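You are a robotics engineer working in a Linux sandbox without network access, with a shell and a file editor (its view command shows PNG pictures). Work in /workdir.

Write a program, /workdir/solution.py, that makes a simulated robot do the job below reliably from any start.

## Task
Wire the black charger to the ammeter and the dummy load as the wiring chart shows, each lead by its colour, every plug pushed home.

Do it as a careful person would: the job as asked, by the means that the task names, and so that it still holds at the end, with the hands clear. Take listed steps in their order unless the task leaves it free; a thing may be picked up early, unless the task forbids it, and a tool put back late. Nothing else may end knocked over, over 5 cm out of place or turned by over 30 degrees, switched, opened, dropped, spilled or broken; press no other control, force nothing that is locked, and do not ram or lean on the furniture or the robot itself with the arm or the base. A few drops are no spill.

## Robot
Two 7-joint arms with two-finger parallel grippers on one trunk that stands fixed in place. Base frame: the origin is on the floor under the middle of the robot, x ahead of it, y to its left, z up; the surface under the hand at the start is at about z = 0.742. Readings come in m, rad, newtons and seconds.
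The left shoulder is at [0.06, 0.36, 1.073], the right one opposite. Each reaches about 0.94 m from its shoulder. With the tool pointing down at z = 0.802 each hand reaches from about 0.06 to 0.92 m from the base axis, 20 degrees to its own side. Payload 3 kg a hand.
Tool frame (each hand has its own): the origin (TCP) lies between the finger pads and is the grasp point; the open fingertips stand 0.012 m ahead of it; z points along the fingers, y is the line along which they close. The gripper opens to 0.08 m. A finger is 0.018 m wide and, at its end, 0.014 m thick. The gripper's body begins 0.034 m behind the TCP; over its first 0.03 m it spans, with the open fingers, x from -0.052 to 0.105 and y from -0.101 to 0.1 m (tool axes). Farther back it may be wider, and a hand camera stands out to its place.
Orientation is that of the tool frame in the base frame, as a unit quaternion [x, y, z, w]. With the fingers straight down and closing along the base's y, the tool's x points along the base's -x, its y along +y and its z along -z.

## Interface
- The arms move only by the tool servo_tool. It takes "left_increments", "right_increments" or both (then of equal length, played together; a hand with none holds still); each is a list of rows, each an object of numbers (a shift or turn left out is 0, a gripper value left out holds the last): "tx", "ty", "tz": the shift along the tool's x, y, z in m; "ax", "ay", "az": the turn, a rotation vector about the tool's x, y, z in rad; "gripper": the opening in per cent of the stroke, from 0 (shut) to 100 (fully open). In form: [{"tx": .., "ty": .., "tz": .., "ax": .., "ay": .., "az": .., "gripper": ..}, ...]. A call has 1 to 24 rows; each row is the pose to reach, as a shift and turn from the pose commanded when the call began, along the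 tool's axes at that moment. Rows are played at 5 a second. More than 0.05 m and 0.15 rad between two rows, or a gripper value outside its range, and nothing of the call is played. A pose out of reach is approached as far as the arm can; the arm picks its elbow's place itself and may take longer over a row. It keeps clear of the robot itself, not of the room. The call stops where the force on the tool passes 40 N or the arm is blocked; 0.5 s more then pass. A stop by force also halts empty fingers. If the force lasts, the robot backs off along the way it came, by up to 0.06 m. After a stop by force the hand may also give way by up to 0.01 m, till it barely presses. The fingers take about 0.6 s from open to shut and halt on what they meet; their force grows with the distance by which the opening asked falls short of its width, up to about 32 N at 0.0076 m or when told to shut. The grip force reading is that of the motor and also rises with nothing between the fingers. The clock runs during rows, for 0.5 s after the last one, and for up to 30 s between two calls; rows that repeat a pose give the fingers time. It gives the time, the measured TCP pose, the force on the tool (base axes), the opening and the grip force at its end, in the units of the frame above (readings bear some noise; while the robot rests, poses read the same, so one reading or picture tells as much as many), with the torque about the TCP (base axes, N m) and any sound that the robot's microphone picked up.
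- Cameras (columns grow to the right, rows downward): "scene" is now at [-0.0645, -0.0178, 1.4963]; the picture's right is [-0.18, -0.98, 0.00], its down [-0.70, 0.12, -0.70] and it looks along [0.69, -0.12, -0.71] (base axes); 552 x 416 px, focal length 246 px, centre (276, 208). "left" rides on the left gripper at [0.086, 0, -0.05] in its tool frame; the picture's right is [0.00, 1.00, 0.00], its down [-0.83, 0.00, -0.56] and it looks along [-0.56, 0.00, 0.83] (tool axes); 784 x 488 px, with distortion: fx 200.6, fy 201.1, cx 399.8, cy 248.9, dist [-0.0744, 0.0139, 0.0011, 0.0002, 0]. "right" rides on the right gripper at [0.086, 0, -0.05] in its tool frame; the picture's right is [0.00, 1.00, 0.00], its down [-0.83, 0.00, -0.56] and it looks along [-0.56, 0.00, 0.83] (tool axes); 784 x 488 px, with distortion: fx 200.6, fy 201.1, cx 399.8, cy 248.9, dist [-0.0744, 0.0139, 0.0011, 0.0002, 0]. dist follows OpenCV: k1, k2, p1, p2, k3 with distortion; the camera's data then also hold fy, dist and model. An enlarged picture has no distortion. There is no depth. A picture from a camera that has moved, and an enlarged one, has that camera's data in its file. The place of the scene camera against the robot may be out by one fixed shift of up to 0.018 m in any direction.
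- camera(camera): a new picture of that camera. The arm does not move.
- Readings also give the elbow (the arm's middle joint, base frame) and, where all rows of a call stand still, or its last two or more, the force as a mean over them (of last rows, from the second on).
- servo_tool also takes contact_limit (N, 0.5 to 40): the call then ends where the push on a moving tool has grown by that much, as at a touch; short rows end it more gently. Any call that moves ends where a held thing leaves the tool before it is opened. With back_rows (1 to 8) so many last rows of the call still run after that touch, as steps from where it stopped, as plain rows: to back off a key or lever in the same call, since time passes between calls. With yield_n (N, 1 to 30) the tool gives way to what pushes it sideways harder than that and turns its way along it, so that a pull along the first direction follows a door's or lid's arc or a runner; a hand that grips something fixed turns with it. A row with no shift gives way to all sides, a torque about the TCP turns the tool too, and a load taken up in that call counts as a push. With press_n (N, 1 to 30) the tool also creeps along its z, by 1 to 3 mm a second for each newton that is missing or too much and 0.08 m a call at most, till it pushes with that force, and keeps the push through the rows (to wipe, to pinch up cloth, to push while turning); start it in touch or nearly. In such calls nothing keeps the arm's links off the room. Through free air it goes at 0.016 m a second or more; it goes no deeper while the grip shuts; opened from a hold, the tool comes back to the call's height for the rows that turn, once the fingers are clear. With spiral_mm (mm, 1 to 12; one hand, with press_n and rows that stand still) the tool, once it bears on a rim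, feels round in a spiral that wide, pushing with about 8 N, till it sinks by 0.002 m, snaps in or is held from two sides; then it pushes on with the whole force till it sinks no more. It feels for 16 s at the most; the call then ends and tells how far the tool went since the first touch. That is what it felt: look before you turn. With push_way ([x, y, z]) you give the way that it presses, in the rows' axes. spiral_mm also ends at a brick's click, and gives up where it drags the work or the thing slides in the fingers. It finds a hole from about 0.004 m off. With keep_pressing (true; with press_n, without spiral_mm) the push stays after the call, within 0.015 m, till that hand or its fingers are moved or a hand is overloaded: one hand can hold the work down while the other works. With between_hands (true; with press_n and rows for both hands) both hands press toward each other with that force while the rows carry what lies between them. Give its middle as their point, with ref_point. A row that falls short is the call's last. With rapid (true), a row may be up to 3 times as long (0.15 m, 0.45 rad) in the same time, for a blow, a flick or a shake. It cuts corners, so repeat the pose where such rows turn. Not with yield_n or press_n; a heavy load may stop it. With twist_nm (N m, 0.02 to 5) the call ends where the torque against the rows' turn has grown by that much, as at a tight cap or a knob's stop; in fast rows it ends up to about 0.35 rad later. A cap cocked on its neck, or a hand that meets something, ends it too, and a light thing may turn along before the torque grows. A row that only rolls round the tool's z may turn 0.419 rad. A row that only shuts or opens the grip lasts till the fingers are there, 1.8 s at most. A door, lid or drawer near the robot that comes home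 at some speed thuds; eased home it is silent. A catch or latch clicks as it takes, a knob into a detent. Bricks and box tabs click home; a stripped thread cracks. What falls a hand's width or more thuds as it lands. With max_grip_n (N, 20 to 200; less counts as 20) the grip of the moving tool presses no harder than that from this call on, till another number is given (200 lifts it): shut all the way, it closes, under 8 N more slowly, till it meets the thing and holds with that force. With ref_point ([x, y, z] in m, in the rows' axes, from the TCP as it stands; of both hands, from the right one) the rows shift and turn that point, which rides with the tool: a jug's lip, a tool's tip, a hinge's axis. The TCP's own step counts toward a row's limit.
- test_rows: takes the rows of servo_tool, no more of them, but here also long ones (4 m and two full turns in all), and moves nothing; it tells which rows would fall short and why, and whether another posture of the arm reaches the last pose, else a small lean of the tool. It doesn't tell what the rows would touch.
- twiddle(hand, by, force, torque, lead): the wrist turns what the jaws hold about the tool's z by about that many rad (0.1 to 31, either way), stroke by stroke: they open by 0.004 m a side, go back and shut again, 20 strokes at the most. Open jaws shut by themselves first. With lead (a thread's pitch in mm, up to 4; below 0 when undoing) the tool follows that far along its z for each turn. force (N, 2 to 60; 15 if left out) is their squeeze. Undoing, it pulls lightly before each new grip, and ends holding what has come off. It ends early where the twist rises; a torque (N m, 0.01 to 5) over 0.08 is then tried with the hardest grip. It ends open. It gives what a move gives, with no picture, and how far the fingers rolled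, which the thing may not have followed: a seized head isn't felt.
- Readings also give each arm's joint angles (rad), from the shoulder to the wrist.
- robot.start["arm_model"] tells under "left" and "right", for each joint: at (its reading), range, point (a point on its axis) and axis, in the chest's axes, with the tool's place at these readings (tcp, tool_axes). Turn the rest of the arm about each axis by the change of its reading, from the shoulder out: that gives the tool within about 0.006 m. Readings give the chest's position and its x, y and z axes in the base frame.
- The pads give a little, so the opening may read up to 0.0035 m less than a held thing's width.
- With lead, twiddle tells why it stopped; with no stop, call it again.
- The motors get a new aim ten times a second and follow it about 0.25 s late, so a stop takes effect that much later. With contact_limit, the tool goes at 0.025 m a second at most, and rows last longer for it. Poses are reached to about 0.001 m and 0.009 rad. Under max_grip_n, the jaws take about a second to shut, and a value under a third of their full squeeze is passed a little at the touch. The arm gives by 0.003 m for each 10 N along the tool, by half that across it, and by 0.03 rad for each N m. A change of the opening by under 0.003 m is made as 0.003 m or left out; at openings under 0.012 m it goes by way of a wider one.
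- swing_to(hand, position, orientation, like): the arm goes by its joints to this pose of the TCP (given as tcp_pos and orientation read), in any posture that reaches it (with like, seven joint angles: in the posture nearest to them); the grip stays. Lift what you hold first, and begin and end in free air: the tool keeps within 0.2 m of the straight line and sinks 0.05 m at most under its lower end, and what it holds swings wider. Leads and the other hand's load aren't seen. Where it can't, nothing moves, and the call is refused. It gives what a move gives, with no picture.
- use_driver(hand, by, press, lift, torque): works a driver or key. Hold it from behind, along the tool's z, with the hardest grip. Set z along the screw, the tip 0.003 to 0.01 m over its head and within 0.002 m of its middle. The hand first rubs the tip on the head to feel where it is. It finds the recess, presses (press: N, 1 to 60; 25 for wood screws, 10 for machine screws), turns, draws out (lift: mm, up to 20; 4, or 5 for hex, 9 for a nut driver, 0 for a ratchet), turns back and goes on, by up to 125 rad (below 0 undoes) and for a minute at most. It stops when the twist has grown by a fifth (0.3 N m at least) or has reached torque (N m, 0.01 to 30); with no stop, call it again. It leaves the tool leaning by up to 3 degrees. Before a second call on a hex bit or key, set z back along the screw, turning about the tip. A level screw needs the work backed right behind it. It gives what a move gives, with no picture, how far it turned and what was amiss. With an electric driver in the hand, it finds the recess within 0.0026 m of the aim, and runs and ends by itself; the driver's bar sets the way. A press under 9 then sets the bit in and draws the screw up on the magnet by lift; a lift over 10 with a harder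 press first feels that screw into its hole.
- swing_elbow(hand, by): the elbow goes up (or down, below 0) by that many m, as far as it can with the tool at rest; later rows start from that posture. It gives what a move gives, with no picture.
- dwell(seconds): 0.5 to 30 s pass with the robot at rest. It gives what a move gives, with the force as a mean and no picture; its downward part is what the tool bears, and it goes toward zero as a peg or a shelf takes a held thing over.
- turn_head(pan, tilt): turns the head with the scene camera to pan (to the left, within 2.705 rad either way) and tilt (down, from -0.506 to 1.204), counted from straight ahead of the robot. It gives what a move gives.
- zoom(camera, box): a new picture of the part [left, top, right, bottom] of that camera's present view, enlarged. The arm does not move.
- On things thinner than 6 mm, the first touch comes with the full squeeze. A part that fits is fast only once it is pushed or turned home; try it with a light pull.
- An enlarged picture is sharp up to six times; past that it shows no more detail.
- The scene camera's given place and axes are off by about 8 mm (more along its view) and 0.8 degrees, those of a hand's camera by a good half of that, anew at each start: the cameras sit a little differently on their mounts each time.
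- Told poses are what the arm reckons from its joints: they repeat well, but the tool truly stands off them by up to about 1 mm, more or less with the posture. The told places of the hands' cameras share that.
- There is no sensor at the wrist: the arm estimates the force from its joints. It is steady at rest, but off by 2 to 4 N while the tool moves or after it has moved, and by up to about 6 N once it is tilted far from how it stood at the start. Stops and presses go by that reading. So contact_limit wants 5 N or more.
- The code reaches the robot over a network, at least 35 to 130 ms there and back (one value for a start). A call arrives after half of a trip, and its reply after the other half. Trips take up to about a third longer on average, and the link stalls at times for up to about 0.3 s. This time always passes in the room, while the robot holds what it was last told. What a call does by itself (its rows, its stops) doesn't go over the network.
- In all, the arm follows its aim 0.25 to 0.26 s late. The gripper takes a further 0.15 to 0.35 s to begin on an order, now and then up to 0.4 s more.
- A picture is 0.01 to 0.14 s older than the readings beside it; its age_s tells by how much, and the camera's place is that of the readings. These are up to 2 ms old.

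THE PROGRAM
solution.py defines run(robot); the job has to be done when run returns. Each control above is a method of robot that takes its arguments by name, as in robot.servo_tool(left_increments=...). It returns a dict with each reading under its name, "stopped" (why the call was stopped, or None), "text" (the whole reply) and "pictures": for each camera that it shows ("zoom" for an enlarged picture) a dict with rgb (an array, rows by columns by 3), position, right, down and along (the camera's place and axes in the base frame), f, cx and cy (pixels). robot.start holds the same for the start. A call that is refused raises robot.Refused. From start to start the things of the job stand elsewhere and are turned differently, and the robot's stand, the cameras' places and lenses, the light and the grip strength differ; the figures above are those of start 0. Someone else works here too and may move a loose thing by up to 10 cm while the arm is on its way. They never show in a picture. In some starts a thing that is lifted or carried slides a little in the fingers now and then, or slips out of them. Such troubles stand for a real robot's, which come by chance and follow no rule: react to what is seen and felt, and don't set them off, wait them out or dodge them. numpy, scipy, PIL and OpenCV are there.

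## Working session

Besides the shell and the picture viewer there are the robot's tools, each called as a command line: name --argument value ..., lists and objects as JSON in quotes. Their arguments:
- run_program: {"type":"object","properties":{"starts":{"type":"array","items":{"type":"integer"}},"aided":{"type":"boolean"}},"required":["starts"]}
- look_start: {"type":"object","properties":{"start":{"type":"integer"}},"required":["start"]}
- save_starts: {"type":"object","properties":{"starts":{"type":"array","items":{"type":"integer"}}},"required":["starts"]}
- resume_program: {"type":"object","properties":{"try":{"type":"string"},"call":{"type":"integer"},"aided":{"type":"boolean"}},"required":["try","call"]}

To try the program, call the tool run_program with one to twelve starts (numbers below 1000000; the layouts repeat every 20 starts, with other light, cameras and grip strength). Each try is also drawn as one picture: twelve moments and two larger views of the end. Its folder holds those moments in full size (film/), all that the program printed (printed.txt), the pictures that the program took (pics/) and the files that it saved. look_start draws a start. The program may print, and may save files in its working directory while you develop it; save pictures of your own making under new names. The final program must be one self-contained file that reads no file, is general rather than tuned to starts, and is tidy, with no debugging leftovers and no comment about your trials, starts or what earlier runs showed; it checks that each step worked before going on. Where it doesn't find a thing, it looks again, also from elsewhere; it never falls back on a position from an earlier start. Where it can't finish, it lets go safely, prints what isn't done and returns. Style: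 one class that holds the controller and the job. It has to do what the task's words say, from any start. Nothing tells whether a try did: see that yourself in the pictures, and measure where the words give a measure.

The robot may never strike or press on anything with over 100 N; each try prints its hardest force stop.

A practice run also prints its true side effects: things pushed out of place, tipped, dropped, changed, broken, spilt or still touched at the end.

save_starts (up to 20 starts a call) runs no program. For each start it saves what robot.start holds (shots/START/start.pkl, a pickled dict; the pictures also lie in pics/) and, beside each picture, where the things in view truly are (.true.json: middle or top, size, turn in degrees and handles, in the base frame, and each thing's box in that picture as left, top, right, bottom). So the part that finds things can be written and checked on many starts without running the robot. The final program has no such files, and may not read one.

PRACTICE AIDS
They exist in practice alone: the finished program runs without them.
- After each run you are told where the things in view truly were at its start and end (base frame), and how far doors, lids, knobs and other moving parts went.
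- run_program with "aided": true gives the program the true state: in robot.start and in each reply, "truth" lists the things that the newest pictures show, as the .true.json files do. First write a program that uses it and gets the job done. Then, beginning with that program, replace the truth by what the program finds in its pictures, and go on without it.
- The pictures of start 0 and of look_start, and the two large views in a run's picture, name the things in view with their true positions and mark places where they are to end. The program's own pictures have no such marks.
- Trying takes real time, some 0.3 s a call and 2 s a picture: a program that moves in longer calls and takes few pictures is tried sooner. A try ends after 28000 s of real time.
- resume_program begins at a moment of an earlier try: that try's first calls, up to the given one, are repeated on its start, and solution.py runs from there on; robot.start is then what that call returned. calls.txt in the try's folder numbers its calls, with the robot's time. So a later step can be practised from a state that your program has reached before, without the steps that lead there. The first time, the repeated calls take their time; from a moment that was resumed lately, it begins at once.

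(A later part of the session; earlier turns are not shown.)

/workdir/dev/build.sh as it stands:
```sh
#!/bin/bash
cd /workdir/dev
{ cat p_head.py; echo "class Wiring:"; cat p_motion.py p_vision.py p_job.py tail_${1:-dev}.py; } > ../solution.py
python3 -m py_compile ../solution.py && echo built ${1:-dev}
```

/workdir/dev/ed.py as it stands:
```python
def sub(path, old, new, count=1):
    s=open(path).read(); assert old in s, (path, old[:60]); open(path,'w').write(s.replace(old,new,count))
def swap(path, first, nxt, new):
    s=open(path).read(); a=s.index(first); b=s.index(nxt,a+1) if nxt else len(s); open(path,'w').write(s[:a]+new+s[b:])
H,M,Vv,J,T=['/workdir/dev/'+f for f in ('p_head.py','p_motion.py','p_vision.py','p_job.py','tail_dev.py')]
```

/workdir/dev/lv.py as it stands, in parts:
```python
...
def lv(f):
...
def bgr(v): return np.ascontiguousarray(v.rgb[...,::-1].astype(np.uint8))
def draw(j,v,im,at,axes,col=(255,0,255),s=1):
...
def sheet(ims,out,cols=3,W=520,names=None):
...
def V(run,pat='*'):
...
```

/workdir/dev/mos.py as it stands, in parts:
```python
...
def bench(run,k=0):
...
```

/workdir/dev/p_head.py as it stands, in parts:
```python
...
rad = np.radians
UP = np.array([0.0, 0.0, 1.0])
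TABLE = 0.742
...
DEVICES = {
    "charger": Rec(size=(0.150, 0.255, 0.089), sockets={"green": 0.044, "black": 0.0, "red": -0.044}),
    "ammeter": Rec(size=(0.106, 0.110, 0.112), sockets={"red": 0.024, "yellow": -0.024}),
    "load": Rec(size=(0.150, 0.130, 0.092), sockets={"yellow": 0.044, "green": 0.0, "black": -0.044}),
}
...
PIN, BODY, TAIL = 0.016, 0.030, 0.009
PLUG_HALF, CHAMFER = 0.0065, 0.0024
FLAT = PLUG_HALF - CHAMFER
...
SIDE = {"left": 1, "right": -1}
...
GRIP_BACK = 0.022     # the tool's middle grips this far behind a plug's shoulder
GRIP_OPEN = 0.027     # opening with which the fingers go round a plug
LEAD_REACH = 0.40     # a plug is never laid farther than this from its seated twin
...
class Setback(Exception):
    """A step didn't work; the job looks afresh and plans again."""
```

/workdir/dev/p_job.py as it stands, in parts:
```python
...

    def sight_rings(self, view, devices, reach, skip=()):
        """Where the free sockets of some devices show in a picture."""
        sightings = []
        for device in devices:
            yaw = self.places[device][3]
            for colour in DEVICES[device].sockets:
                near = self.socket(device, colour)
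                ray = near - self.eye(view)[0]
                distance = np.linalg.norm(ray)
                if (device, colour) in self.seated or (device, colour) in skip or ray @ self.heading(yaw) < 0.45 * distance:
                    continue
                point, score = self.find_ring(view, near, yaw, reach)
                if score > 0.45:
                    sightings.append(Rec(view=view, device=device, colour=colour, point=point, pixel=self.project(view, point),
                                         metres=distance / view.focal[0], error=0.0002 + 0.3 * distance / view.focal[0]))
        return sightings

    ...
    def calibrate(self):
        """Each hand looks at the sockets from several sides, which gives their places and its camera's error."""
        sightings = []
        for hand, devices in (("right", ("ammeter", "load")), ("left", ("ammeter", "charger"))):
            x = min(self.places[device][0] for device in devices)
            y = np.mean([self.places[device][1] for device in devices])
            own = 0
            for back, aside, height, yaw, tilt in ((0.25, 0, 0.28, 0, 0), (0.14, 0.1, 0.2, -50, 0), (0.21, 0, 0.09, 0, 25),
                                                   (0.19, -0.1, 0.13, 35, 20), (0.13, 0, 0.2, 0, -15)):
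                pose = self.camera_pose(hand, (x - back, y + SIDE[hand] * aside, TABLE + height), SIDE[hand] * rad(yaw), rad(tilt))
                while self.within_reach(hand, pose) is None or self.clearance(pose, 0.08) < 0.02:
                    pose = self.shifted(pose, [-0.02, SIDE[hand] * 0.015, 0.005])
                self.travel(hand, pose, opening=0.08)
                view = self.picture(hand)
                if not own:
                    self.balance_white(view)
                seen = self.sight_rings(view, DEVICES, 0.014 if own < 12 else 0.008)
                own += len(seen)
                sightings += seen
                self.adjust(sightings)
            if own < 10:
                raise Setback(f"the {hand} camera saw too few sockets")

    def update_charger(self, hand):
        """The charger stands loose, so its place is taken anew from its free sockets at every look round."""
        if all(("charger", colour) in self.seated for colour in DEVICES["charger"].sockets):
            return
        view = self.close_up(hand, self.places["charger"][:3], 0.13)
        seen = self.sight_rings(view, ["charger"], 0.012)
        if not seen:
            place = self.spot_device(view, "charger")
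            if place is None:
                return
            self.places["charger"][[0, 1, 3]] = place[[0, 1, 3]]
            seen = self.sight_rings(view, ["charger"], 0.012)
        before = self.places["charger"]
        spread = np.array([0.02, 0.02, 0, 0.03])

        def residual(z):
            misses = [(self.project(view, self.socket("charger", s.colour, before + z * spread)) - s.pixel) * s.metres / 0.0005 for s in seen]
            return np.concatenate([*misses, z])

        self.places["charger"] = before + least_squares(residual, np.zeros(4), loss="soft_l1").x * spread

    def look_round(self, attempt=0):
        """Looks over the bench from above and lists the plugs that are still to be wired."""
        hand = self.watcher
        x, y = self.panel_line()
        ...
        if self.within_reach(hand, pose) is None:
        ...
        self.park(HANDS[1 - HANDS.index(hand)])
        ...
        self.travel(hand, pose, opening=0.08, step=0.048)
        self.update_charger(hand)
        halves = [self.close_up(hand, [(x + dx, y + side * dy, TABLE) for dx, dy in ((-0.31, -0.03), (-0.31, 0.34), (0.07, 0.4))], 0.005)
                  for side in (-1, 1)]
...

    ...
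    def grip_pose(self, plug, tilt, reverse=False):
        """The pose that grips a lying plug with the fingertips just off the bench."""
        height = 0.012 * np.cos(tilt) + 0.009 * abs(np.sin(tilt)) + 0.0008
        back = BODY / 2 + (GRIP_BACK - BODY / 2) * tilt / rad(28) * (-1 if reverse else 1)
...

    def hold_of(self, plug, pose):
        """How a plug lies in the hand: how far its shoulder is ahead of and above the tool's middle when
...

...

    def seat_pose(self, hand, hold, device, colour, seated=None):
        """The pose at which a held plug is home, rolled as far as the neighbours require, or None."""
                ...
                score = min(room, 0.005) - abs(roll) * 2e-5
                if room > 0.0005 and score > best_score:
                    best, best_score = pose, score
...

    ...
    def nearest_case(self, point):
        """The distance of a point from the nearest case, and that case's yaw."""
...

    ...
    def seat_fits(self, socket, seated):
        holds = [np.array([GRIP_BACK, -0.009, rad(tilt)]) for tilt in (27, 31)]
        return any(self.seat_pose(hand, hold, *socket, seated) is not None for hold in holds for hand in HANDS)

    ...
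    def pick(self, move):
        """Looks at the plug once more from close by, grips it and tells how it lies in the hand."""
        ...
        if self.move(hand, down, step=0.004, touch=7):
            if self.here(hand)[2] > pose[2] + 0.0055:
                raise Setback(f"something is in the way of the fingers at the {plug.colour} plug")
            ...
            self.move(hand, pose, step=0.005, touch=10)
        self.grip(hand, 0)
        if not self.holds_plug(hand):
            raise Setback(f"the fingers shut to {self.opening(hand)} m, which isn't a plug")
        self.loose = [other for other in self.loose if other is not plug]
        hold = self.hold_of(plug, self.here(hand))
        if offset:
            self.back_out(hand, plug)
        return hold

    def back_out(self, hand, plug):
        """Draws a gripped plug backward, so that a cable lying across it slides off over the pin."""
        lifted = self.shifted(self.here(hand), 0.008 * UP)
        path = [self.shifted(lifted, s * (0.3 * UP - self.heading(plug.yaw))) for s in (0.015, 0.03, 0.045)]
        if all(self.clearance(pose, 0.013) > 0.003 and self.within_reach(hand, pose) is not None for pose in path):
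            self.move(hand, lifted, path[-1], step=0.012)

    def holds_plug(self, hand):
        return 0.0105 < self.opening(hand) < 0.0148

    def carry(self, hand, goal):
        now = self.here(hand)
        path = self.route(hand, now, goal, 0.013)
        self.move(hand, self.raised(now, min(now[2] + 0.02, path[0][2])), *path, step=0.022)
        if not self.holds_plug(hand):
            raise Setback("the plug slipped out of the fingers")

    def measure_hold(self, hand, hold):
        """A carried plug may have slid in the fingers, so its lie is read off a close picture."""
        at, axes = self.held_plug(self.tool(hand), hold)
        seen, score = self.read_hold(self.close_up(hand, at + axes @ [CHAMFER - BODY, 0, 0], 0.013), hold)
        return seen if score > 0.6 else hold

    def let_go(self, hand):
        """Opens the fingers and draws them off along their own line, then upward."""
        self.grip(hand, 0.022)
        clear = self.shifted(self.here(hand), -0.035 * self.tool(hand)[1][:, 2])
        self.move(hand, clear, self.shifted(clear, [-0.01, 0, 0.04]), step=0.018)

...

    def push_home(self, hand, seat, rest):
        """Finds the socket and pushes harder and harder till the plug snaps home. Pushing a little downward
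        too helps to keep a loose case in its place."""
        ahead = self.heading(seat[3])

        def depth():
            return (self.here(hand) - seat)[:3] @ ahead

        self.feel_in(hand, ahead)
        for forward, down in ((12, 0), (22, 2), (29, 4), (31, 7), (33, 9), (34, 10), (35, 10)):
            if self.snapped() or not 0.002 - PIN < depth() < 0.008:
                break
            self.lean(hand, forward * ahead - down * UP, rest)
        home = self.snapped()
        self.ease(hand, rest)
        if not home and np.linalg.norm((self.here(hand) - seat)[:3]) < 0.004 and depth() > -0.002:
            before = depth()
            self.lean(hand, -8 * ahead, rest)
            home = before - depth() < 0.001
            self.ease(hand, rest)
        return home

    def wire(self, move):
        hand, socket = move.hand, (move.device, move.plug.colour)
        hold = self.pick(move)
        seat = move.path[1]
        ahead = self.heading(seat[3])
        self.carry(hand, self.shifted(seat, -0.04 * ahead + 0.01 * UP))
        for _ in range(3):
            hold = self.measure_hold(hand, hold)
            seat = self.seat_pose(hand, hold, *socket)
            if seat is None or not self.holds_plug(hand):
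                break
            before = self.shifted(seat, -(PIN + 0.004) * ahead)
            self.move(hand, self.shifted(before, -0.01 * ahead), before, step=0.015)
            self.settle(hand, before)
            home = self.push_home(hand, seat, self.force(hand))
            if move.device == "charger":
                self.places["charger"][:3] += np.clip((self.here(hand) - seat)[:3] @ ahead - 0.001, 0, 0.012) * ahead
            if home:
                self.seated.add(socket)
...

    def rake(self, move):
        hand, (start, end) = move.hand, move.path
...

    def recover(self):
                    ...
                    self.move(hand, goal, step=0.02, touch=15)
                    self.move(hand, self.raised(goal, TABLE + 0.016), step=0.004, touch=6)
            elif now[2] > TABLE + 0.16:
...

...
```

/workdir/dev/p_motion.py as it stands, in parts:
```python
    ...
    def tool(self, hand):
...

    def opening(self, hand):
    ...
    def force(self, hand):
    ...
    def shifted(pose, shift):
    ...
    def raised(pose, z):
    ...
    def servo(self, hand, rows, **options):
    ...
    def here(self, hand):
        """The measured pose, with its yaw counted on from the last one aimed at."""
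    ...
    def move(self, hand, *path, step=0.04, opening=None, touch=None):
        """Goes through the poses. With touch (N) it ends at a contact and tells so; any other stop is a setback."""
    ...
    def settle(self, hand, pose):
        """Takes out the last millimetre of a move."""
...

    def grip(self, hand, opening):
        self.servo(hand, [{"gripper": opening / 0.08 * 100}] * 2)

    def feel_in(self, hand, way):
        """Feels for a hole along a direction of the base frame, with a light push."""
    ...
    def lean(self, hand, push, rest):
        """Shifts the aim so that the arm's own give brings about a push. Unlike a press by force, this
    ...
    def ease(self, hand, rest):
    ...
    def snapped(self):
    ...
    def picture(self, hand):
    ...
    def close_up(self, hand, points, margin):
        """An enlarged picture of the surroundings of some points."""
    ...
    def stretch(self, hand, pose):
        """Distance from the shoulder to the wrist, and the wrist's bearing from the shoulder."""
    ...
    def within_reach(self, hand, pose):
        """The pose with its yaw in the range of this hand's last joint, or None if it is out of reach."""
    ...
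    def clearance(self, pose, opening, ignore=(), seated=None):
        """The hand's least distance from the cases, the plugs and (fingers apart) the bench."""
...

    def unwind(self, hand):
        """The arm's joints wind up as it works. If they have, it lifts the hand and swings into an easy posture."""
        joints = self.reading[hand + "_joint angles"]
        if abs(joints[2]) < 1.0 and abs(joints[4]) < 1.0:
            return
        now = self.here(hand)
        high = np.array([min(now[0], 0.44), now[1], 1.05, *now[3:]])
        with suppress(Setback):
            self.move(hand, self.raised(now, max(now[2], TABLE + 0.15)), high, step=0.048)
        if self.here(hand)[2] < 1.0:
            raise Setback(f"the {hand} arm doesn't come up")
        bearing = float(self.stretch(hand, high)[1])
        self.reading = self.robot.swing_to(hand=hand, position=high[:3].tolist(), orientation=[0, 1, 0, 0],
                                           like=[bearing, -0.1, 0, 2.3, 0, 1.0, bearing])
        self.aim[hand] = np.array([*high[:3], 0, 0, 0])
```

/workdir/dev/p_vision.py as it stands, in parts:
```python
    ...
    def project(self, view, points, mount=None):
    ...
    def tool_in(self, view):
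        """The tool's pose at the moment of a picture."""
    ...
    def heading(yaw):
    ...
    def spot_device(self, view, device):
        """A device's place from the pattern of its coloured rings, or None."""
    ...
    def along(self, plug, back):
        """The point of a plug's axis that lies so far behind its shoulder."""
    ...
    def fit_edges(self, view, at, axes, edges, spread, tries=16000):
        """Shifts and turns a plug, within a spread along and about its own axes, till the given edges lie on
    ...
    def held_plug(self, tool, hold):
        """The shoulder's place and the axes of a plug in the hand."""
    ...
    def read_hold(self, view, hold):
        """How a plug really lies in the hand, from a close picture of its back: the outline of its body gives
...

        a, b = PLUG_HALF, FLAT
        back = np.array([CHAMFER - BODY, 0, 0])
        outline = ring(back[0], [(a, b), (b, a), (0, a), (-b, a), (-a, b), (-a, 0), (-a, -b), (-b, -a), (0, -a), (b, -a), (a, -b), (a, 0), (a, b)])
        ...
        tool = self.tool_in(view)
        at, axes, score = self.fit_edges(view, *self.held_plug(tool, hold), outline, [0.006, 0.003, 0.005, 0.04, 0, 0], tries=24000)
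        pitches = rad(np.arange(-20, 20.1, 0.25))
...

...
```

```bash
cd /workdir/dev; python3 - <<'E'
from ed import *
s=open(M).read()
i=s.index("    def unwind(self, hand):")
s=s[:i]+'''    def unwind(self, hand):
        """The arm's joints wind up as it works. If they have, it lifts the hand and swings into an easy posture.
        A wrist that has turned over only lets the hand rise if the fingers lean well forward."""
        for outward in np.arange(6) * 0.04:
            joints = np.abs(self.reading[hand + "_joint angles"])
            if max(joints[2], joints[4]) < 1.0:
                return
            now = self.here(hand)
            high = np.array([min(now[0], 0.44), now[1], 1.05, now[3], rad(50) if joints[4] > 1.5 else now[4], now[5]])
            with suppress(Setback):
                self.move(hand, self.raised(now, max(now[2], TABLE + 0.13)), high, step=0.048)
            goal = np.array([0.42, high[1] + SIDE[hand] * outward, 1.05, 0, 0, 0])
            turn = float(-SIDE[hand] * self.stretch(hand, goal)[1])
            with suppress(self.robot.Refused):
                if self.here(hand)[2] > 0.97:
                    self.reading = self.robot.swing_to(hand=hand, position=goal[:3].tolist(), orientation=[0, 1, 0, 0],
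                                                       like=[turn, -0.1, 0, 2.3, 0, 1.0, turn])
                    self.aim[hand] = goal
                    return
'''
open(M,'w').write(s)
sub(M,'''    def grip(self, hand, opening):
        self.servo(hand, [{"gripper": opening / 0.08 * 100}] * 2)
''','''    def grip(self, hand, opening):
        return self.servo(hand, [{"gripper": opening / 0.08 * 100}] * 2)
''')
sub(H,'''GRIP_OPEN =''','''GRIP_LIFT = 0.0045    # the fingertips stay this high, above any cable that lies beside the plug
GRIP_OPEN =''')
sub(J,'''        """The pose that grips a lying plug with the fingertips just off the bench."""
        height = 0.012 * np.cos(tilt) + 0.009 * abs(np.sin(tilt)) + 0.0008''','''        """The pose that grips a lying plug."""
        height = 0.012 * np.cos(tilt) + 0.009 * abs(np.sin(tilt)) + GRIP_LIFT''')
sub(J,"np.array([GRIP_BACK, -0.009, rad(tilt)])","np.array([GRIP_BACK, -0.008 - GRIP_LIFT, rad(tilt)])")
sub(J,'''    def seat_pose(self, hand, hold, device, colour, seated=None):''','''    def seat_pose(self, hand, hold, device, colour, seated=None, least_room=0.0015):''')
sub(J,"if room > 0.0005 and score > best_score:","if room > least_room and score > best_score:")
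sub(J,"if self.here(hand)[2] > pose[2] + 0.0055:","if self.here(hand)[2] > pose[2] + 0.003:")
sub(J,'''        self.grip(hand, 0)
        if not self.holds_plug(hand):
            raise Setback(f"the fingers shut to {self.opening(hand)} m, which isn't a plug")
        self.loose = [other for other in self.loose if other is not plug]
        hold = self.hold_of(plug, self.here(hand))
        if offset:
            self.back_out(hand, plug)
        return hold
''','''        if self.grip(hand, 0) or not self.holds_plug(hand):
            raise Setback(f"the fingers didn't close on the {plug.colour} plug")
        self.loose = [other for other in self.loose if other is not plug]
        hold = self.hold_of(plug, self.here(hand))
        self.back_out(hand, plug)
        return hold
''')
swap(J,'    def back_out(self','    def carry(self','''    def back_out(self, hand, plug):
        """Draws a gripped plug backward along the bench, so that a cable lying across it slides off over the pin."""
        path = [self.shifted(self.here(hand), 0.003 * UP)]
        for _ in range(5):
            pose = self.shifted(path[-1], 0.0005 * UP - 0.01 * self.heading(plug.yaw))
            tail = self.along(plug, BODY + TAIL + 0.01 * len(path))
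            if self.clearance(pose, 0.013) < 0.003 or self.within_reach(hand, pose) is None or self.nearest_case(tail)[0] < 0.01:
                break
            path.append(pose)
        self.move(hand, *path)

    def holds_plug(self, hand):
        return 0.0105 < self.opening(hand) < 0.0148 and self.reading[hand + "_grasp_force"] > 10

''')
swap(J,'    def measure_hold(self','    def let_go(self','''    def measure_hold(self, hand, hold):
        """A carried plug may have slid in the fingers, so its lie is read off a close picture."""
        at, axes = self.held_plug(self.tool(hand), hold)
        seen, score = self.read_hold(self.close_up(hand, at + axes @ [CHAMFER - BODY, 0, 0], 0.016), hold)
        if score < 0.9:
            return hold
        if abs(seen[2] - hold[2]) > rad(16) or abs(seen[0] - GRIP_BACK) > 0.009:
            raise Setback("the plug has slid too far in the fingers")
        return seen

''')
swap(J,'    def push_home(self','    def rake(self','''    def push_home(self, hand, seat, rest):
        """Finds the socket and pushes harder and harder till the plug snaps home. Pushing a little downward
        too helps to keep a loose case in its place."""
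        ahead = self.heading(seat[3])

        def depth():
            return (self.here(hand) - seat)[:3] @ ahead

        self.feel_in(hand, ahead)
        entered = 0.002 - PIN < depth() < 0.001 and np.linalg.norm(np.cross((self.here(hand) - seat)[:3], ahead)) < 0.006
        for forward, down in ((12, 0), (22, 2), (29, 4), (31, 7), (33, 9), (34, 10), (35, 10)):
            if self.snapped() or not entered or depth() > 0.008 or (forward > 25 and depth() < -0.009):
                break
            self.lean(hand, forward * ahead - down * UP, rest)
        home = self.snapped()
        self.ease(hand, rest)
        if entered and not home and abs(depth()) < 0.0025:
            before = depth()
            self.lean(hand, -8 * ahead, rest)
            home = before - depth() < 0.001
            self.ease(hand, rest)
        return home

    def wire(self, move):
        hand, socket = move.hand, (move.device, move.plug.colour)
        hold = self.pick(move)
        seat = move.path[1]
        ahead = self.heading(seat[3])
        ready = self.shifted(seat, 0.06 * (UP - ahead))
        self.carry(hand, ready)
        if move.device == "charger":
            seen = self.sight_charger(hand)
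            if seen is not None and np.linalg.norm((seen - self.places["charger"])[:2]) > 0.012:
                raise Setback("the charger has been moved")
        for _ in range(2):
            hold = self.measure_hold(hand, hold)
            seat = self.seat_pose(hand, hold, *socket, least_room=-0.001)
            if seat is None:
                raise Setback(f"the hand has no room at the {socket[1]} socket of the {socket[0]}")
            before = self.shifted(seat, -(PIN + 0.005) * ahead)
            self.move(hand, self.shifted(before, -0.015 * ahead + 0.01 * UP), self.shifted(before, -0.012 * ahead), step=0.018)
            self.move(hand, before, step=0.004, touch=10)
            self.settle(hand, before)
            home = self.push_home(hand, seat, self.force(hand))
            if move.device == "charger":
                self.places["charger"][:3] += np.clip((self.here(hand) - seat)[:3] @ ahead - 0.001, 0, 0.012) * ahead
            if home:
                self.seated.add(socket)
                self.let_go(hand)
                return
            self.move(hand, self.shifted(self.here(hand), -0.025 * ahead), step=0.005)
            self.move(hand, ready, step=0.018)
        raise Setback(f"the {socket[1]} plug didn't go into the {socket[0]}")

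''')
swap(J,'    def update_charger(self','    def look_round(self','''    def sight_charger(self, hand):
        """The loose charger's present place, from its free sockets, or None if none of them shows."""
        if all(("charger", colour) in self.seated for colour in DEVICES["charger"].sockets):
            return None
        place = self.places["charger"]
        view = self.close_up(hand, place[:3], 0.13)
        seen = self.sight_rings(view, {"charger": place}, 0.012)
        if not seen:
            found = self.spot_device(view, "charger")
            if found is None:
                return None
            place = np.array([*found[:2], place[2], found[3]])
            seen = self.sight_rings(view, {"charger": place}, 0.012)
        spread = np.array([0.02, 0.02, 0, 0.03])

        def residual(z):
            misses = [(self.project(view, self.socket("charger", s.colour, place + z * spread)) - s.pixel) * s.metres / 0.0005 for s in seen]
            return np.concatenate([*misses, z])

        return place + least_squares(residual, np.zeros(4), loss="soft_l1").x * spread

''')
sub(J,"        self.update_charger(hand)\n",'''        seen = self.sight_charger(hand)
        if seen is not None:
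            self.places["charger"] = seen
''')
sub(J,'''    def sight_rings(self, view, devices, reach, skip=()):
        """Where the free sockets of some devices show in a picture."""
        sightings = []
        for device in devices:
            yaw = self.places[device][3]
            for colour in DEVICES[device].sockets:
                near = self.socket(device, colour)
''','''    def sight_rings(self, view, places, reach):
        """Where the free sockets of the devices at about the given places show in a picture."""
        sightings = []
        for device, place in places.items():
            yaw = place[3]
            for colour in DEVICES[device].sockets:
                near = self.socket(device, colour, place)
''')
sub(J," or (device, colour) in skip or"," or")
sub(J,"self.sight_rings(view, DEVICES, 0.014","self.sight_rings(view, self.places, 0.014")
sub(J,"self.raised(goal, TABLE + 0.016)","self.raised(goal, TABLE + 0.019)")
sub(Vv,"outline, [0.006, 0.003, 0.005, 0.04, 0, 0], tries=24000)","outline, [0.009, 0.003, 0.011, 0.04, 0, 0], tries=32000)")
sub(Vv,"        a, b = PLUG_HALF, FLAT\n","        a, b = PLUG_HALF + 0.0001, FLAT + 0.0001\n")
sub(Vv,"self.fit_edges(view, *self.held_plug(tool, hold), outline,","self.fit_edges(view, *self.held_plug(tool, hold + [0, 0.004, 0]), outline,")
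E
./build.sh dev; sed -i "s/^    print(run,f\[-14:-10\].*/    print(run,f[-14:-10],(h*K).round(1),'err',None if th is None else ((h-th)*K).round(1),round(s,2),round(time.time()-t,1))/" t_hold.py; python3 t_hold.py 015_start3 015_start6 015_start0 014_start9 2>&1 | cut -c1-170
```

```text
built dev
015_start3 v045 [23.8 -5.6 37.5] err [0.1 0.4 2.4] 1.42 0.5
015_start3 v051 [22.2 -7.8 14.9] err [0.3 0.7 0.3] 1.49 0.3
015_start3 v052 [22.  -7.8 14.1] err [-0.8  0.1  0.7] 1.61 0.3
015_start3 v053 [21.6 -7.7 12.9] err [-0.7  0.7  0.9] 1.65 0.4
015_start3 v059 [32.3 -4.4 14.5] err [ -1.2  -7.5 -23.8] 1.15 0.4
015_start3 v060 [41.4 -6.  40.5] err [ 9.1 -9.   0.6] 0.99 0.4
015_start3 v061 [36.3  2.9 31.5] err [  4.9  -1.2 -23.2] 1.24 0.5
015_start3 v067 [26.6 -7.6 22.8] err [ 1.3 -0.8 -0.5] 1.15 0.4
015_start3 v073 [18.3 -9.6 22.2] err [-2.3 -0.1  0.4] 1.37 0.4
015_start3 v087 [21.4 -8.  27.2] err [-3.2  0.1  0.1] 1.37 0.4
015_start3 v093 [ 22.5 -10.2  29.5] err [-1.   0.6  0.6] 1.21 0.4
015_start3 v099 [22.1 -8.6 27.4] err [-0.2  1.2  0.3] 1.53 0.5
015_start3 v105 [22.8 -8.4 31.4] err [-1.2  0.1  0.4] 1.52 0.4
015_start3 v111 [21.7 -7.6 29.6] err [-1.2  1.   0.5] 1.64 0.4
015_start3 v116 [22.9 -8.4 30.5] err [-1.7 -0.1  0.2] 1.51 0.4
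015_start3 v121 [23.1 -7.8 34.2] err [-0.2  0.7  1.2] 1.66 0.4
015_start6 v035 [22.3 -7.2 27.4] err [0.7 1.3 0.2] 1.44 0.5
015_start6 v041 [27.2 -2.1 35.9] err [112.8  51.6   8.9] 1.26 0.4
015_start6 v042 [ 23.  -24.2  18.2] err [115.2  35.2  -0. ] 1.26 0.4
015_start6 v043 [ 23.7 -30.4  20.7] err [121.9  35.5  -0.9] 1.26 0.4
015_start6 v049 [ 22.4 -11.   23. ] err [-0.3 -0.6  0.1] 1.28 0.4
015_start6 v055 [30.8 -6.3 22.2] err [ 6.2 -1.3 -5.8] 1.37 0.5
015_start6 v061 [ 25.3 -10.1  27.3] err [ 0.9 -0.7  0.3] 1.43 0.4
015_start6 v067 [ 31.4 -10.   19.6] err [-6.5  0.7  4.6] 1.23 0.4
015_start6 v073 [23.4 -9.9 32.9] err [-0.1 -0.4  0.9] 1.9 0.4
015_start6 v079 [ 22.5 -10.5  26.6] err [ 0.1 -1.   0.6] 1.73 0.3
015_start6 v085 [23.2 -9.2 27.8] err [0.5 0.1 0.8] 1.43 0.4
015_start6 v090 [33.3 -5.4 41.1] err [ 9.2  0.6 14.7] 1.31 0.4
015_start0 v036 [23.  -8.7 31.4] err [-0.8  0.5  0.1] 1.69 0.4
015_start0 v042 [21.9 -9.9 27.2] err [0.6 0.6 0. ] 1.61 0.4
015_start0 v048 [25.1 -6.9 30.9] err [-0.4  0.7  0.3] 1.52 0.4
015_start0 v054 [24.  -5.9 28.5] err [-0.5  0.1  0.1] 1.18 0.4
015_start0 v060 [22.3 -9.  26.7] err [ 0.4  0.3 -0.3] 1.43 0.5
015_start0 v066 [21.3 -9.5 27.5] err [-0.5  0.1  0.3] 1.22 0.4
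015_start0 v072 [21.9 -8.5 26.9] err [-0.   0.9  0.9] 1.56 0.4
015_start0 v081 [22.6 -9.3 27. ] err [ 0.  -0.3  0.1] 1.43 0.4
014_start9 v038 [ 20.2 -11.3  19.9] err [ 0.7 -1.4  0.1] 1.48 0.4
014_start9 v039 [ 18.  -10.5  20.4] err [-1.8 -0.7  0.5] 1.55 0.5
014_start9 v045 [ 24.6 -10.2  33.8] err [ 0.2 -1.5 -0. ] 1.75 0.4
014_start9 v051 [ 22.8 -11.2  27.2] err [ 0.5 -2.1 -0.1] 1.44 0.4
014_start9 v057 [ 22.5 -11.2  27.7] err [ 0.8 -2.   0. ] 1.54 0.4
014_start9 v079 [ 20.  -10.7  27.7] err [-0.1 -1.2 -0.1] 1.58 0.4
014_start9 v085 [33.1  0.8 21. ] err [12.  10.2 -5.8] 1.33 0.4
014_start9 v096 [ 23.4 -10.4  25.7] err [ 2.6 -1.2 -0.3] 1.17 0.4
014_start9 v102 [22.8 -9.6 31.2] err [-0.4 -0.2  0.2] 1.59 0.4
014_start9 v113 [ 20.4 -10.5  26.1] err [-0.4 -0.7  0.1] 1.73 0.4
```

```bash
cd /workdir/dev; python3 - <<'E'
from lv import *
fs=[V('015_start6','%03d_*'%n)[0] for n in (55,90,67)]+[V('015_start3','%03d_*'%n)[0] for n in (59,60,61,67)]+V('014_start9','085_*')
ims=[]
for f in fs:
    j,v,d=lv(f); im=bgr(v); im=np.clip((im/255.)**0.7*255,0,255).astype(np.uint8)
    h,s=j.read_hold(v,d['hold']); at,ax=j.held_plug(j.tool_in(v),h); draw(j,v,im,at,ax)
    ims.append(im[:,200:580])
sheet(ims,'/workdir/pics/s.png',4,380,[f[-22:] for f in fs])
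E
```

```text
(no output)
```

View /workdir/pics/s.png

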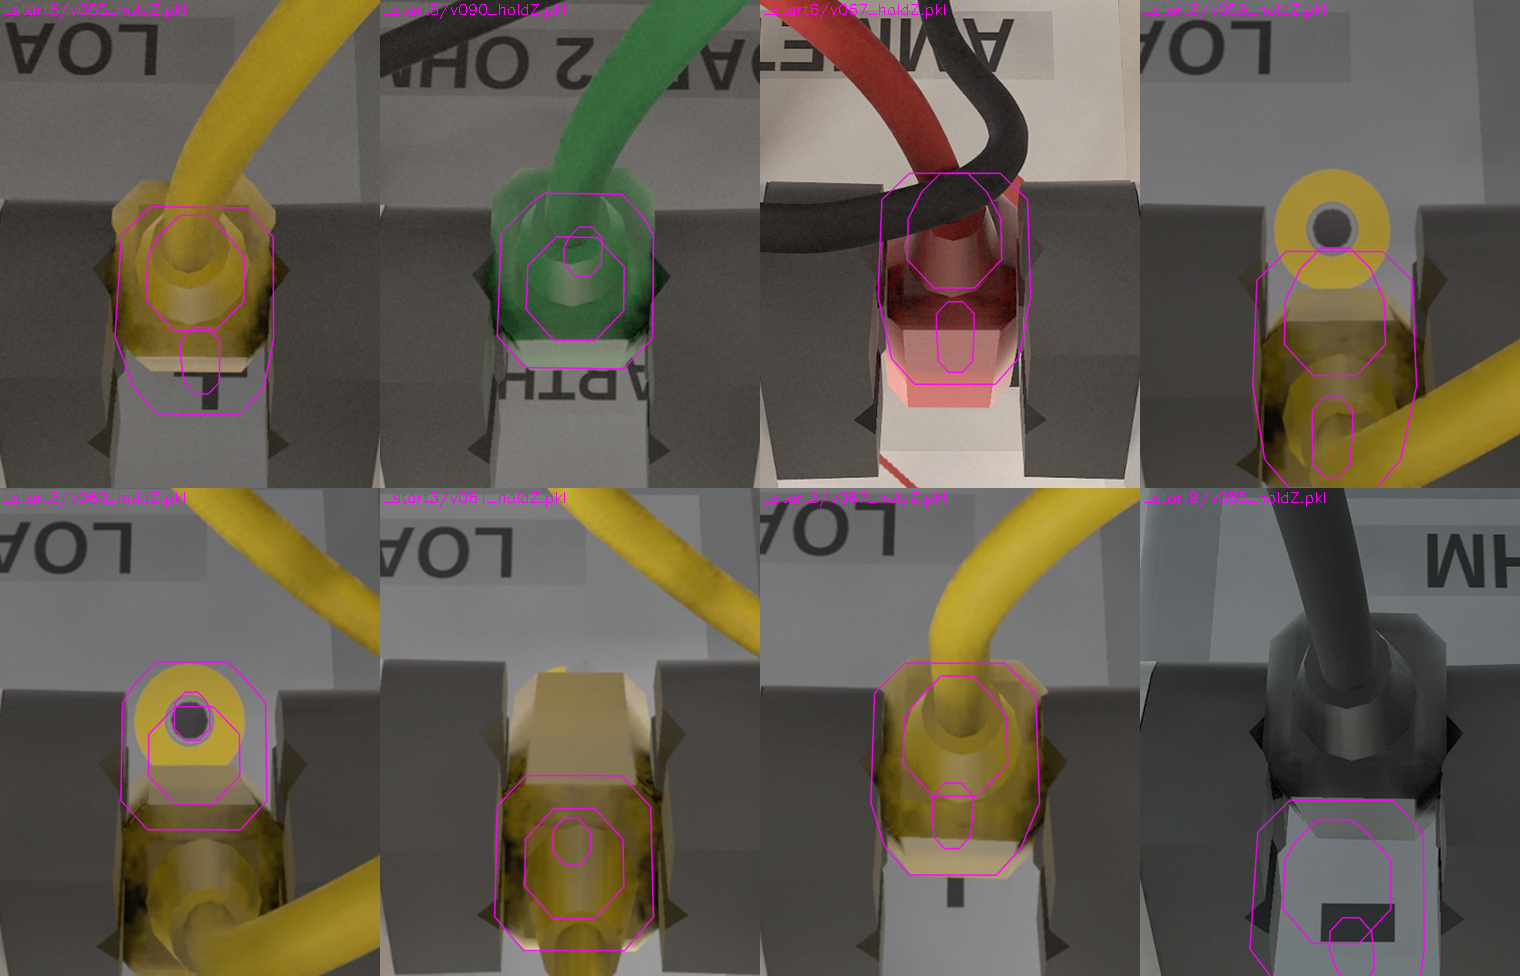

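```bash
cd /workdir/dev; python3 - <<'E'
from ed import *
sub(Vv,"outline, [0.009, 0.003, 0.011, 0.04, 0, 0], tries=32000)","outline, [0.005, 0.003, 0.005, 0.04, 0, 0], tries=24000)")
sub(Vv,"hold + [0, 0.004, 0]), outline","hold + [0.001, 0.001, 0]), outline")
sub(J,"[CHAMFER - BODY, 0, 0], 0.016)","[CHAMFER - BODY, 0, 0], 0.013)")
E
./build.sh dev; python3 t_hold.py 015_start3 015_start6 015_start4 014_start9 2>&1 | cut -c1-170 | awk '{print}' | python3 -c "
import sys,re
for l in sys.stdin:
    m=re.search(r'err \[(.*?)\]',l); e=[abs(float(x)) for x in m.group(1).split()]
    if e[0]>2.5 or e[1]>2 or e[2]>2: print(l,end='')
"
```

```text
built dev
015_start3 v045 [24.1 -5.5 37.5] err [0.4 0.4 2.4] 1.41 0.4
015_start3 v059 [22.3 -2.9  8.5] err [-11.3  -6.  -29.8] 1.01 0.3
015_start3 v060 [35.1 -8.7 26. ] err [  2.8 -11.6 -13.9] 1.03 0.3
015_start3 v061 [34.  -5.5 30. ] err [  2.6  -9.6 -24.7] 1.09 0.3
015_start3 v073 [18.  -9.4 22. ] err [-2.6  0.1  0.1] 1.35 0.3
015_start3 v087 [21.1 -7.9 27. ] err [-3.5  0.2 -0.2] 1.33 0.3
015_start6 v041 [ 25.6 -15.1  42.7] err [111.1  38.6  15.6] 0.93 0.3
015_start6 v042 [  8.  -10.1   2.4] err [100.3  49.3 -15.8] 1.43 0.3
015_start6 v043 [  7.2 -16.3   5.4] err [105.4  49.6 -16.1] 1.32 0.3
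015_start6 v067 [29.2 -9.1 26.1] err [-8.8  1.6 11.1] 1.18 0.3
015_start6 v090 [25.9 -8.3 27.1] err [ 1.8 -2.3  0.7] 1.17 0.2
015_start4 v042 [25.7 -8.1 40.9] err [ 0.5 -0.8  5.1] 1.31 0.3
014_start9 v051 [ 23.1 -11.2  26.9] err [ 0.8 -2.1 -0.4] 1.43 0.3
014_start9 v096 [ 24.3 -10.5  25.7] err [ 3.5 -1.4 -0.3] 1.14 0.2
```

run_program --starts '[13,17,2,5]' --aided true

```text
start 13: the program ran to its end; ended at 1964 s after 809 calls; force stops 4, the hardest at 40 N; side effects: none; picture: runs/016_start13/film.png
truly, at the start (base frame, m): red test lead middle [0.408, -0.208, 0.744]; red banana plug middle [0.405, -0.058, 0.748], turned -96.0 degrees; red banana plug middle [0.45, -0.064, 0.748], turned -99.0 degrees; black test lead middle [0.58, -0.167, 0.744]; black banana plug middle [0.588, -0.033, 0.748], turned -76.0 degrees; black banana plug middle [0.633, -0.024, 0.748], turned -83.0 degrees; yellow test lead middle [0.67, 0.213, 0.744]; yellow banana plug middle [0.578, 0.094, 0.748], turned -119.0 degrees; yellow banana plug middle [0.618, 0.072, 0.748], turned -119.0 degrees; green test lead middle [0.384, 0.171, 0.744]; green banana plug middle [0.4, 0.021, 0.748], turned -34.0 degrees; green banana plug middle [0.445, 0.033, 0.748], turned -43.0 degrees; brown return box left back ear middle [0.593, -0.4, 0.741], turned to 0.0 degrees (shut 90.0, open 0.0); brown return box left lid wing middle [0.659, -0.41, 0.741], turned to 0.0 degrees (shut 90.0, open 0.0); brown return box left side middle [0.526, -0.399, 0.741], turned to 0.0 degrees (shut 90.0, open 0.0); brown return box left front ear middle [0.457, -0.4, 0.741], turned to -0.0 degrees (shut 90.0, open 0.0)
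truly, at the end (base frame, m): red test lead middle [0.477, -0.015, 0.749]; red banana plug middle [0.643, 0.049, 0.783], turned 137.0 degrees; red banana plug middle [0.418, 0.02, 0.75], turned 55.0 degrees; black test lead middle [0.572, 0.006, 0.761]; black banana plug middle [0.705, 0.188, 0.784], turned 97.0 degrees; black banana plug middle [0.643, -0.194, 0.784], turned -136.0 degrees; yellow test lead middle [0.672, 0.158, 0.752]; yellow banana plug middle [0.643, 0.001, 0.784], turned 91.0 degrees; yellow banana plug middle [0.649, 0.118, 0.748], turned 127.0 degrees; green test lead middle [0.571, 0.047, 0.768]; green banana plug middle [0.698, 0.231, 0.784], turned -180.0 degrees; green banana plug middle [0.643, -0.15, 0.784], turned 92.0 degrees; brown return box inner wall middle [0.413, -0.5, 0.741], turned to 0.0 degrees (shut 90.0, open 0.0); brown return box wall top middle [0.435, -0.5, 0.741], turned to -0.0 degrees (shut 90.0, open 0.0); brown return box front wall middle [0.458, -0.5, 0.741], turned to -0.0 degrees (shut 90.0, open 0.0); blue bus bar middle [0.48, 0.505, 0.755], turned 93.0 degrees
truly, parts that move: brown return box left back ear turns from 90 (shut) to 0 (open) degrees: 0 at the start, 0 to 0 on the way, 0 at the end; brown return box left lid wing turns from 90 (shut) to 0 (open) degrees: 0 at the start, 0 to 0 on the way, 0 at the end; brown return box left side turns from 90 (shut) to 0 (open) degrees: 0 at the start, 0 to 0 on the way, 0 at the end; brown return box left front ear turns from 90 (shut) to 0 (open) degrees: -0 at the start, -0 to -0 on the way, -0 at the end; brown return box inner wall turns from 90 (shut) to 0 (open) degrees: 0 at the start, 0 to 0 on the way, 0 at the end; brown return box wall top turns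 from 90 (shut) to 0 (open) degrees: -0 at the start, -0 to -0 on the way, -0 at the end; brown return box front wall turns from 90 (shut) to 0 (open) degrees: -0 at the start, -0 to -0 on the way, -0 at the end; brown return box right front ear turns from 90 (shut) to 0 (open) degrees: -0 at the start, -0 to -0 on the way, -0 at the end












































































































































































































































































































































































































































































































































































































































































































































































































































































































































































































































































































































































































































































































































































































































































































































































































































































































































































































































































































































































































































































































































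



















































































































































































































































































































































































































































end

start 17: the program ran to its end; ended at 1130 s after 610 calls; force stops 1, the hardest at 40 N; side effects: none; picture: runs/016_start17/film.png
truly, at the start (base frame, m): red test lead middle [0.583, -0.265, 0.744]; red banana plug middle [0.501, -0.139, 0.748], turned -72.0 degrees; red banana plug middle [0.543, -0.12, 0.748], turned -83.0 degrees; black test lead middle [0.682, -0.237, 0.744]; black banana plug middle [0.599, -0.117, 0.748], turned -55.0 degrees; black banana plug middle [0.637, -0.092, 0.748], turned -64.0 degrees; yellow test lead middle [0.623, 0.203, 0.744]; yellow banana plug middle [0.631, 0.064, 0.748], turned -96.0 degrees; yellow banana plug middle [0.676, 0.059, 0.748], turned -93.0 degrees; green test lead middle [0.513, 0.216, 0.744]; green banana plug middle [0.488, 0.093, 0.748], turned -127.0 degrees; green banana plug middle [0.526, 0.067, 0.748], turned -120.0 degrees; nut spinner middle [0.599, 0.412, 0.757], turned 0.0 degrees; tested charger middle [0.786, 0.228, 0.786], turned -77.0 degrees; brown return box left front ear middle [0.507, -0.399, 0.741], turned to -0.0 degrees (shut 90.0, open 0.0); brown return box left side middle [0.576, -0.399, 0.741], turned to 0.0 degrees (shut 90.0, open 0.0)
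truly, at the end (base frame, m): red test lead middle [0.554, 0.044, 0.754]; red banana plug middle [0.662, 0.153, 0.784], turned 112.0 degrees; red banana plug middle [0.692, 0.049, 0.784], turned -86.0 degrees; black test lead middle [0.629, 0.006, 0.772]; black banana plug middle [0.693, -0.194, 0.784], turned -91.0 degrees; black banana plug middle [0.652, 0.196, 0.784], turned -78.0 degrees; yellow test lead middle [0.642, 0.001, 0.776]; yellow banana plug middle [0.693, -0.106, 0.783], turned -62.0 degrees; yellow banana plug middle [0.693, 0.001, 0.784], turned -82.0 degrees; green test lead middle [0.596, 0.039, 0.766]; green banana plug middle [0.642, 0.239, 0.784], turned -80.0 degrees; green banana plug middle [0.693, -0.15, 0.784], turned -113.0 degrees; brown return box inner wall middle [0.463, -0.5, 0.741], turned to 0.0 degrees (shut 90.0, open 0.0); brown return box wall top middle [0.485, -0.5, 0.741], turned to -0.0 degrees (shut 90.0, open 0.0); brown return box front wall middle [0.508, -0.5, 0.741], turned to -0.0 degrees (shut 90.0, open 0.0); blue bus bar middle [0.529, 0.505, 0.755], turned 93.0 degrees
truly, parts that move: brown return box left front ear turns from 90 (shut) to 0 (open) degrees: -0 at the start, -0 to -0 on the way, -0 at the end; brown return box left side turns from 90 (shut) to 0 (open) degrees: 0 at the start, 0 to 0 on the way, 0 at the end; brown return box left back ear turns from 90 (shut) to 0 (open) degrees: 0 at the start, 0 to 0 on the way, 0 at the end; brown return box inner wall turns from 90 (shut) to 0 (open) degrees: 0 at the start, 0 to 0 on the way, 0 at the end; brown return box wall top turns from 90 (shut) to 0 (open) degrees: -0 at the start, -0 to -0 on the way, -0 at the end; brown return box front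 wall turns from 90 (shut) to 0 (open) degrees: -0 at the start, -0 to -0 on the way, -0 at the end; brown return box right front ear turns from 90 (shut) to 0 (open) degrees: -0 at the start, -0 to -0 on the way, -0 at the end; brown return box left lid wing turns from 90 (shut) to 0 (open) degrees: 0 at the start, 0 to 0 on the way, 0 at the end


































































































































































































































































































































































































































































































































































































































































































































































































































































































































































































































































































































































































































































































































































































































































































































































































































































































































































































































































































































































































































































































































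





























































































































































































































































































































































































































































end

start 2: the program ran to its end; ended at 620 s after 365 calls; force stops 1, the hardest at 40 N; side effects: none; picture: runs/016_start2/film.png
truly, at the start (base frame, m): red test lead middle [0.483, -0.193, 0.744]; red banana plug middle [0.413, -0.06, 0.748], turned -73.0 degrees; red banana plug middle [0.456, -0.045, 0.748], turned -58.0 degrees; black test lead middle [0.545, -0.161, 0.744]; black banana plug middle [0.51, -0.014, 0.748], turned -81.0 degrees; black banana plug middle [0.556, -0.011, 0.748], turned -83.0 degrees; yellow test lead middle [0.581, 0.26, 0.744]; yellow banana plug middle [0.563, 0.111, 0.748], turned -88.0 degrees; yellow banana plug middle [0.608, 0.112, 0.748], turned -89.0 degrees; green test lead middle [0.444, 0.327, 0.744]; green banana plug middle [0.451, 0.177, 0.748], turned -79.0 degrees; green banana plug middle [0.496, 0.187, 0.748], turned -77.0 degrees; brown return box left back ear middle [0.593, -0.399, 0.741], turned to 0.0 degrees (shut 90.0, open 0.0); brown return box left side middle [0.526, -0.399, 0.741], turned to 0.0 degrees (shut 90.0, open 0.0); brown return box left lid wing middle [0.659, -0.41, 0.741], turned to 0.0 degrees (shut 90.0, open 0.0); brown return box left front ear middle [0.457, -0.399, 0.741], turned to -0.0 degrees (shut 90.0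, open 0.0)
truly, at the end (base frame, m): red test lead middle [0.533, 0.029, 0.768]; red banana plug middle [0.638, 0.159, 0.784], turned -66.0 degrees; red banana plug middle [0.643, 0.049, 0.784], turned -93.0 degrees; black test lead middle [0.552, 0.0, 0.765]; black banana plug middle [0.643, -0.194, 0.784], turned -95.0 degrees; black banana plug middle [0.638, 0.203, 0.784], turned 104.0 degrees; yellow test lead middle [0.509, -0.071, 0.763]; yellow banana plug middle [0.643, 0.001, 0.784], turned 12.0 degrees; yellow banana plug middle [0.643, -0.106, 0.784], turned 79.0 degrees; green test lead middle [0.545, 0.055, 0.764]; green banana plug middle [0.643, -0.15, 0.784], turned 64.0 degrees; green banana plug middle [0.638, 0.247, 0.784], turned -83.0 degrees; brown return box inner wall middle [0.413, -0.5, 0.741], turned to 0.0 degrees (shut 90.0, open 0.0); brown return box wall top middle [0.435, -0.5, 0.741], turned to -0.0 degrees (shut 90.0, open 0.0); brown return box front wall middle [0.458, -0.5, 0.741], turned to -0.0 degrees (shut 90.0, open 0.0); blue bus bar middle [0.479, 0.505, 0.755], turned 93.0 degrees
truly, parts that move: brown return box left back ear turns from 90 (shut) to 0 (open) degrees: 0 at the start, 0 to 0 on the way, 0 at the end; brown return box left side turns from 90 (shut) to 0 (open) degrees: 0 at the start, 0 to 0 on the way, 0 at the end; brown return box left lid wing turns from 90 (shut) to 0 (open) degrees: 0 at the start, 0 to 0 on the way, 0 at the end; brown return box left front ear turns from 90 (shut) to 0 (open) degrees: -0 at the start, -0 to -0 on the way, -0 at the end; brown return box inner wall turns from 90 (shut) to 0 (open) degrees: 0 at the start, 0 to 0 on the way, 0 at the end; brown return box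 wall top turns from 90 (shut) to 0 (open) degrees: -0 at the start, -0 to -0 on the way, -0 at the end; brown return box front wall turns from 90 (shut) to 0 (open) degrees: -0 at the start, -0 to -0 on the way, -0 at the end; brown return box right front ear turns from 90 (shut) to 0 (open) degrees: -0 at the start, -0 to -0 on the way, -0 at the end





























































































































































































































































































































































































































































































































































































































































































































































































































































































































































































































































































































































































































































































































































































































































































































































































































































































































































































































































































































































































































































































































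


































































































































































































































































































































































































































































end

start 5: the program ran to its end; ended at 751 s after 418 calls; force stops 1, the hardest at 40 N; side effects: none; picture: runs/016_start5/film.png
truly, at the start (base frame, m): red test lead middle [0.398, -0.316, 0.744]; red banana plug middle [0.353, -0.173, 0.748], turned -81.0 degrees; red banana plug middle [0.398, -0.166, 0.748], turned -90.0 degrees; black test lead middle [0.578, -0.333, 0.744]; black banana plug middle [0.52, -0.195, 0.748], turned -84.0 degrees; black banana plug middle [0.564, -0.184, 0.748], turned -74.0 degrees; yellow test lead middle [0.533, 0.195, 0.744]; yellow banana plug middle [0.482, 0.053, 0.748], turned -101.0 degrees; yellow banana plug middle [0.527, 0.044, 0.748], turned -101.0 degrees; green test lead middle [0.401, 0.116, 0.744]; green banana plug middle [0.379, -0.032, 0.748], turned -89.0 degrees; green banana plug middle [0.425, -0.032, 0.748], turned -90.0 degrees; brown return box left back ear middle [0.544, -0.45, 0.741], turned to 0.0 degrees (shut 90.0, open 0.0); brown return box left lid wing middle [0.61, -0.46, 0.741], turned to -0.0 degrees (shut 90.0, open 0.0); brown return box left side middle [0.476, -0.449, 0.741], turned to 0.0 degrees (shut 90.0, open 0.0); tested charger middle [0.744, 0.149, 0.786], turned -88.0 degrees
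truly, at the end (base frame, m): red test lead middle [0.46, 0.071, 0.756]; red banana plug middle [0.607, 0.101, 0.784], turned 92.0 degrees; red banana plug middle [0.593, -0.001, 0.784], turned 112.0 degrees; black test lead middle [0.528, -0.049, 0.769]; black banana plug middle [0.593, -0.244, 0.784], turned 91.0 degrees; black banana plug middle [0.606, 0.145, 0.784], turned 94.0 degrees; yellow test lead middle [0.493, -0.036, 0.759]; yellow banana plug middle [0.593, -0.049, 0.783], turned -57.0 degrees; yellow banana plug middle [0.593, -0.156, 0.783], turned -40.0 degrees; green test lead middle [0.507, 0.008, 0.769]; green banana plug middle [0.605, 0.19, 0.784], turned -89.0 degrees; green banana plug middle [0.593, -0.2, 0.784], turned -95.0 degrees; brown return box inner wall middle [0.367, -0.549, 0.741], turned to 0.0 degrees (shut 90.0, open 0.0); brown return box wall top middle [0.389, -0.55, 0.741], turned to 0.0 degrees (shut 90.0, open 0.0); brown return box front wall middle [0.411, -0.551, 0.741], turned to -0.0 degrees (shut 90.0, open 0.0); blue bus bar middle [0.429, 0.455, 0.755], turned 93.0 degrees
truly, parts that move: brown return box left back ear turns from 90 (shut) to 0 (open) degrees: 0 at the start, 0 to 0 on the way, 0 at the end; brown return box left lid wing turns from 90 (shut) to 0 (open) degrees: -0 at the start, -0 to -0 on the way, -0 at the end; brown return box left side turns from 90 (shut) to 0 (open) degrees: 0 at the start, 0 to 0 on the way, 0 at the end; brown return box inner wall turns from 90 (shut) to 0 (open) degrees: 0 at the start, 0 to 0 on the way, 0 at the end; brown return box wall top turns from 90 (shut) to 0 (open) degrees: -0 at the start, -0 to -0 on the way, 0 at the end; brown return box front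 wall turns from 90 (shut) to 0 (open) degrees: -0 at the start, -0 to -0 on the way, -0 at the end; brown return box left front ear turns from 90 (shut) to 0 (open) degrees: 0 at the start, 0 to 0 on the way, 0 at the end

































































































































































































































































































































































































































































































































































































































































































































































































































































































































































































































































































































































































































































































































































































































































































































































































































































































































































































































































































































































































































































































































































































































































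






























































































































































































































































































































end
```

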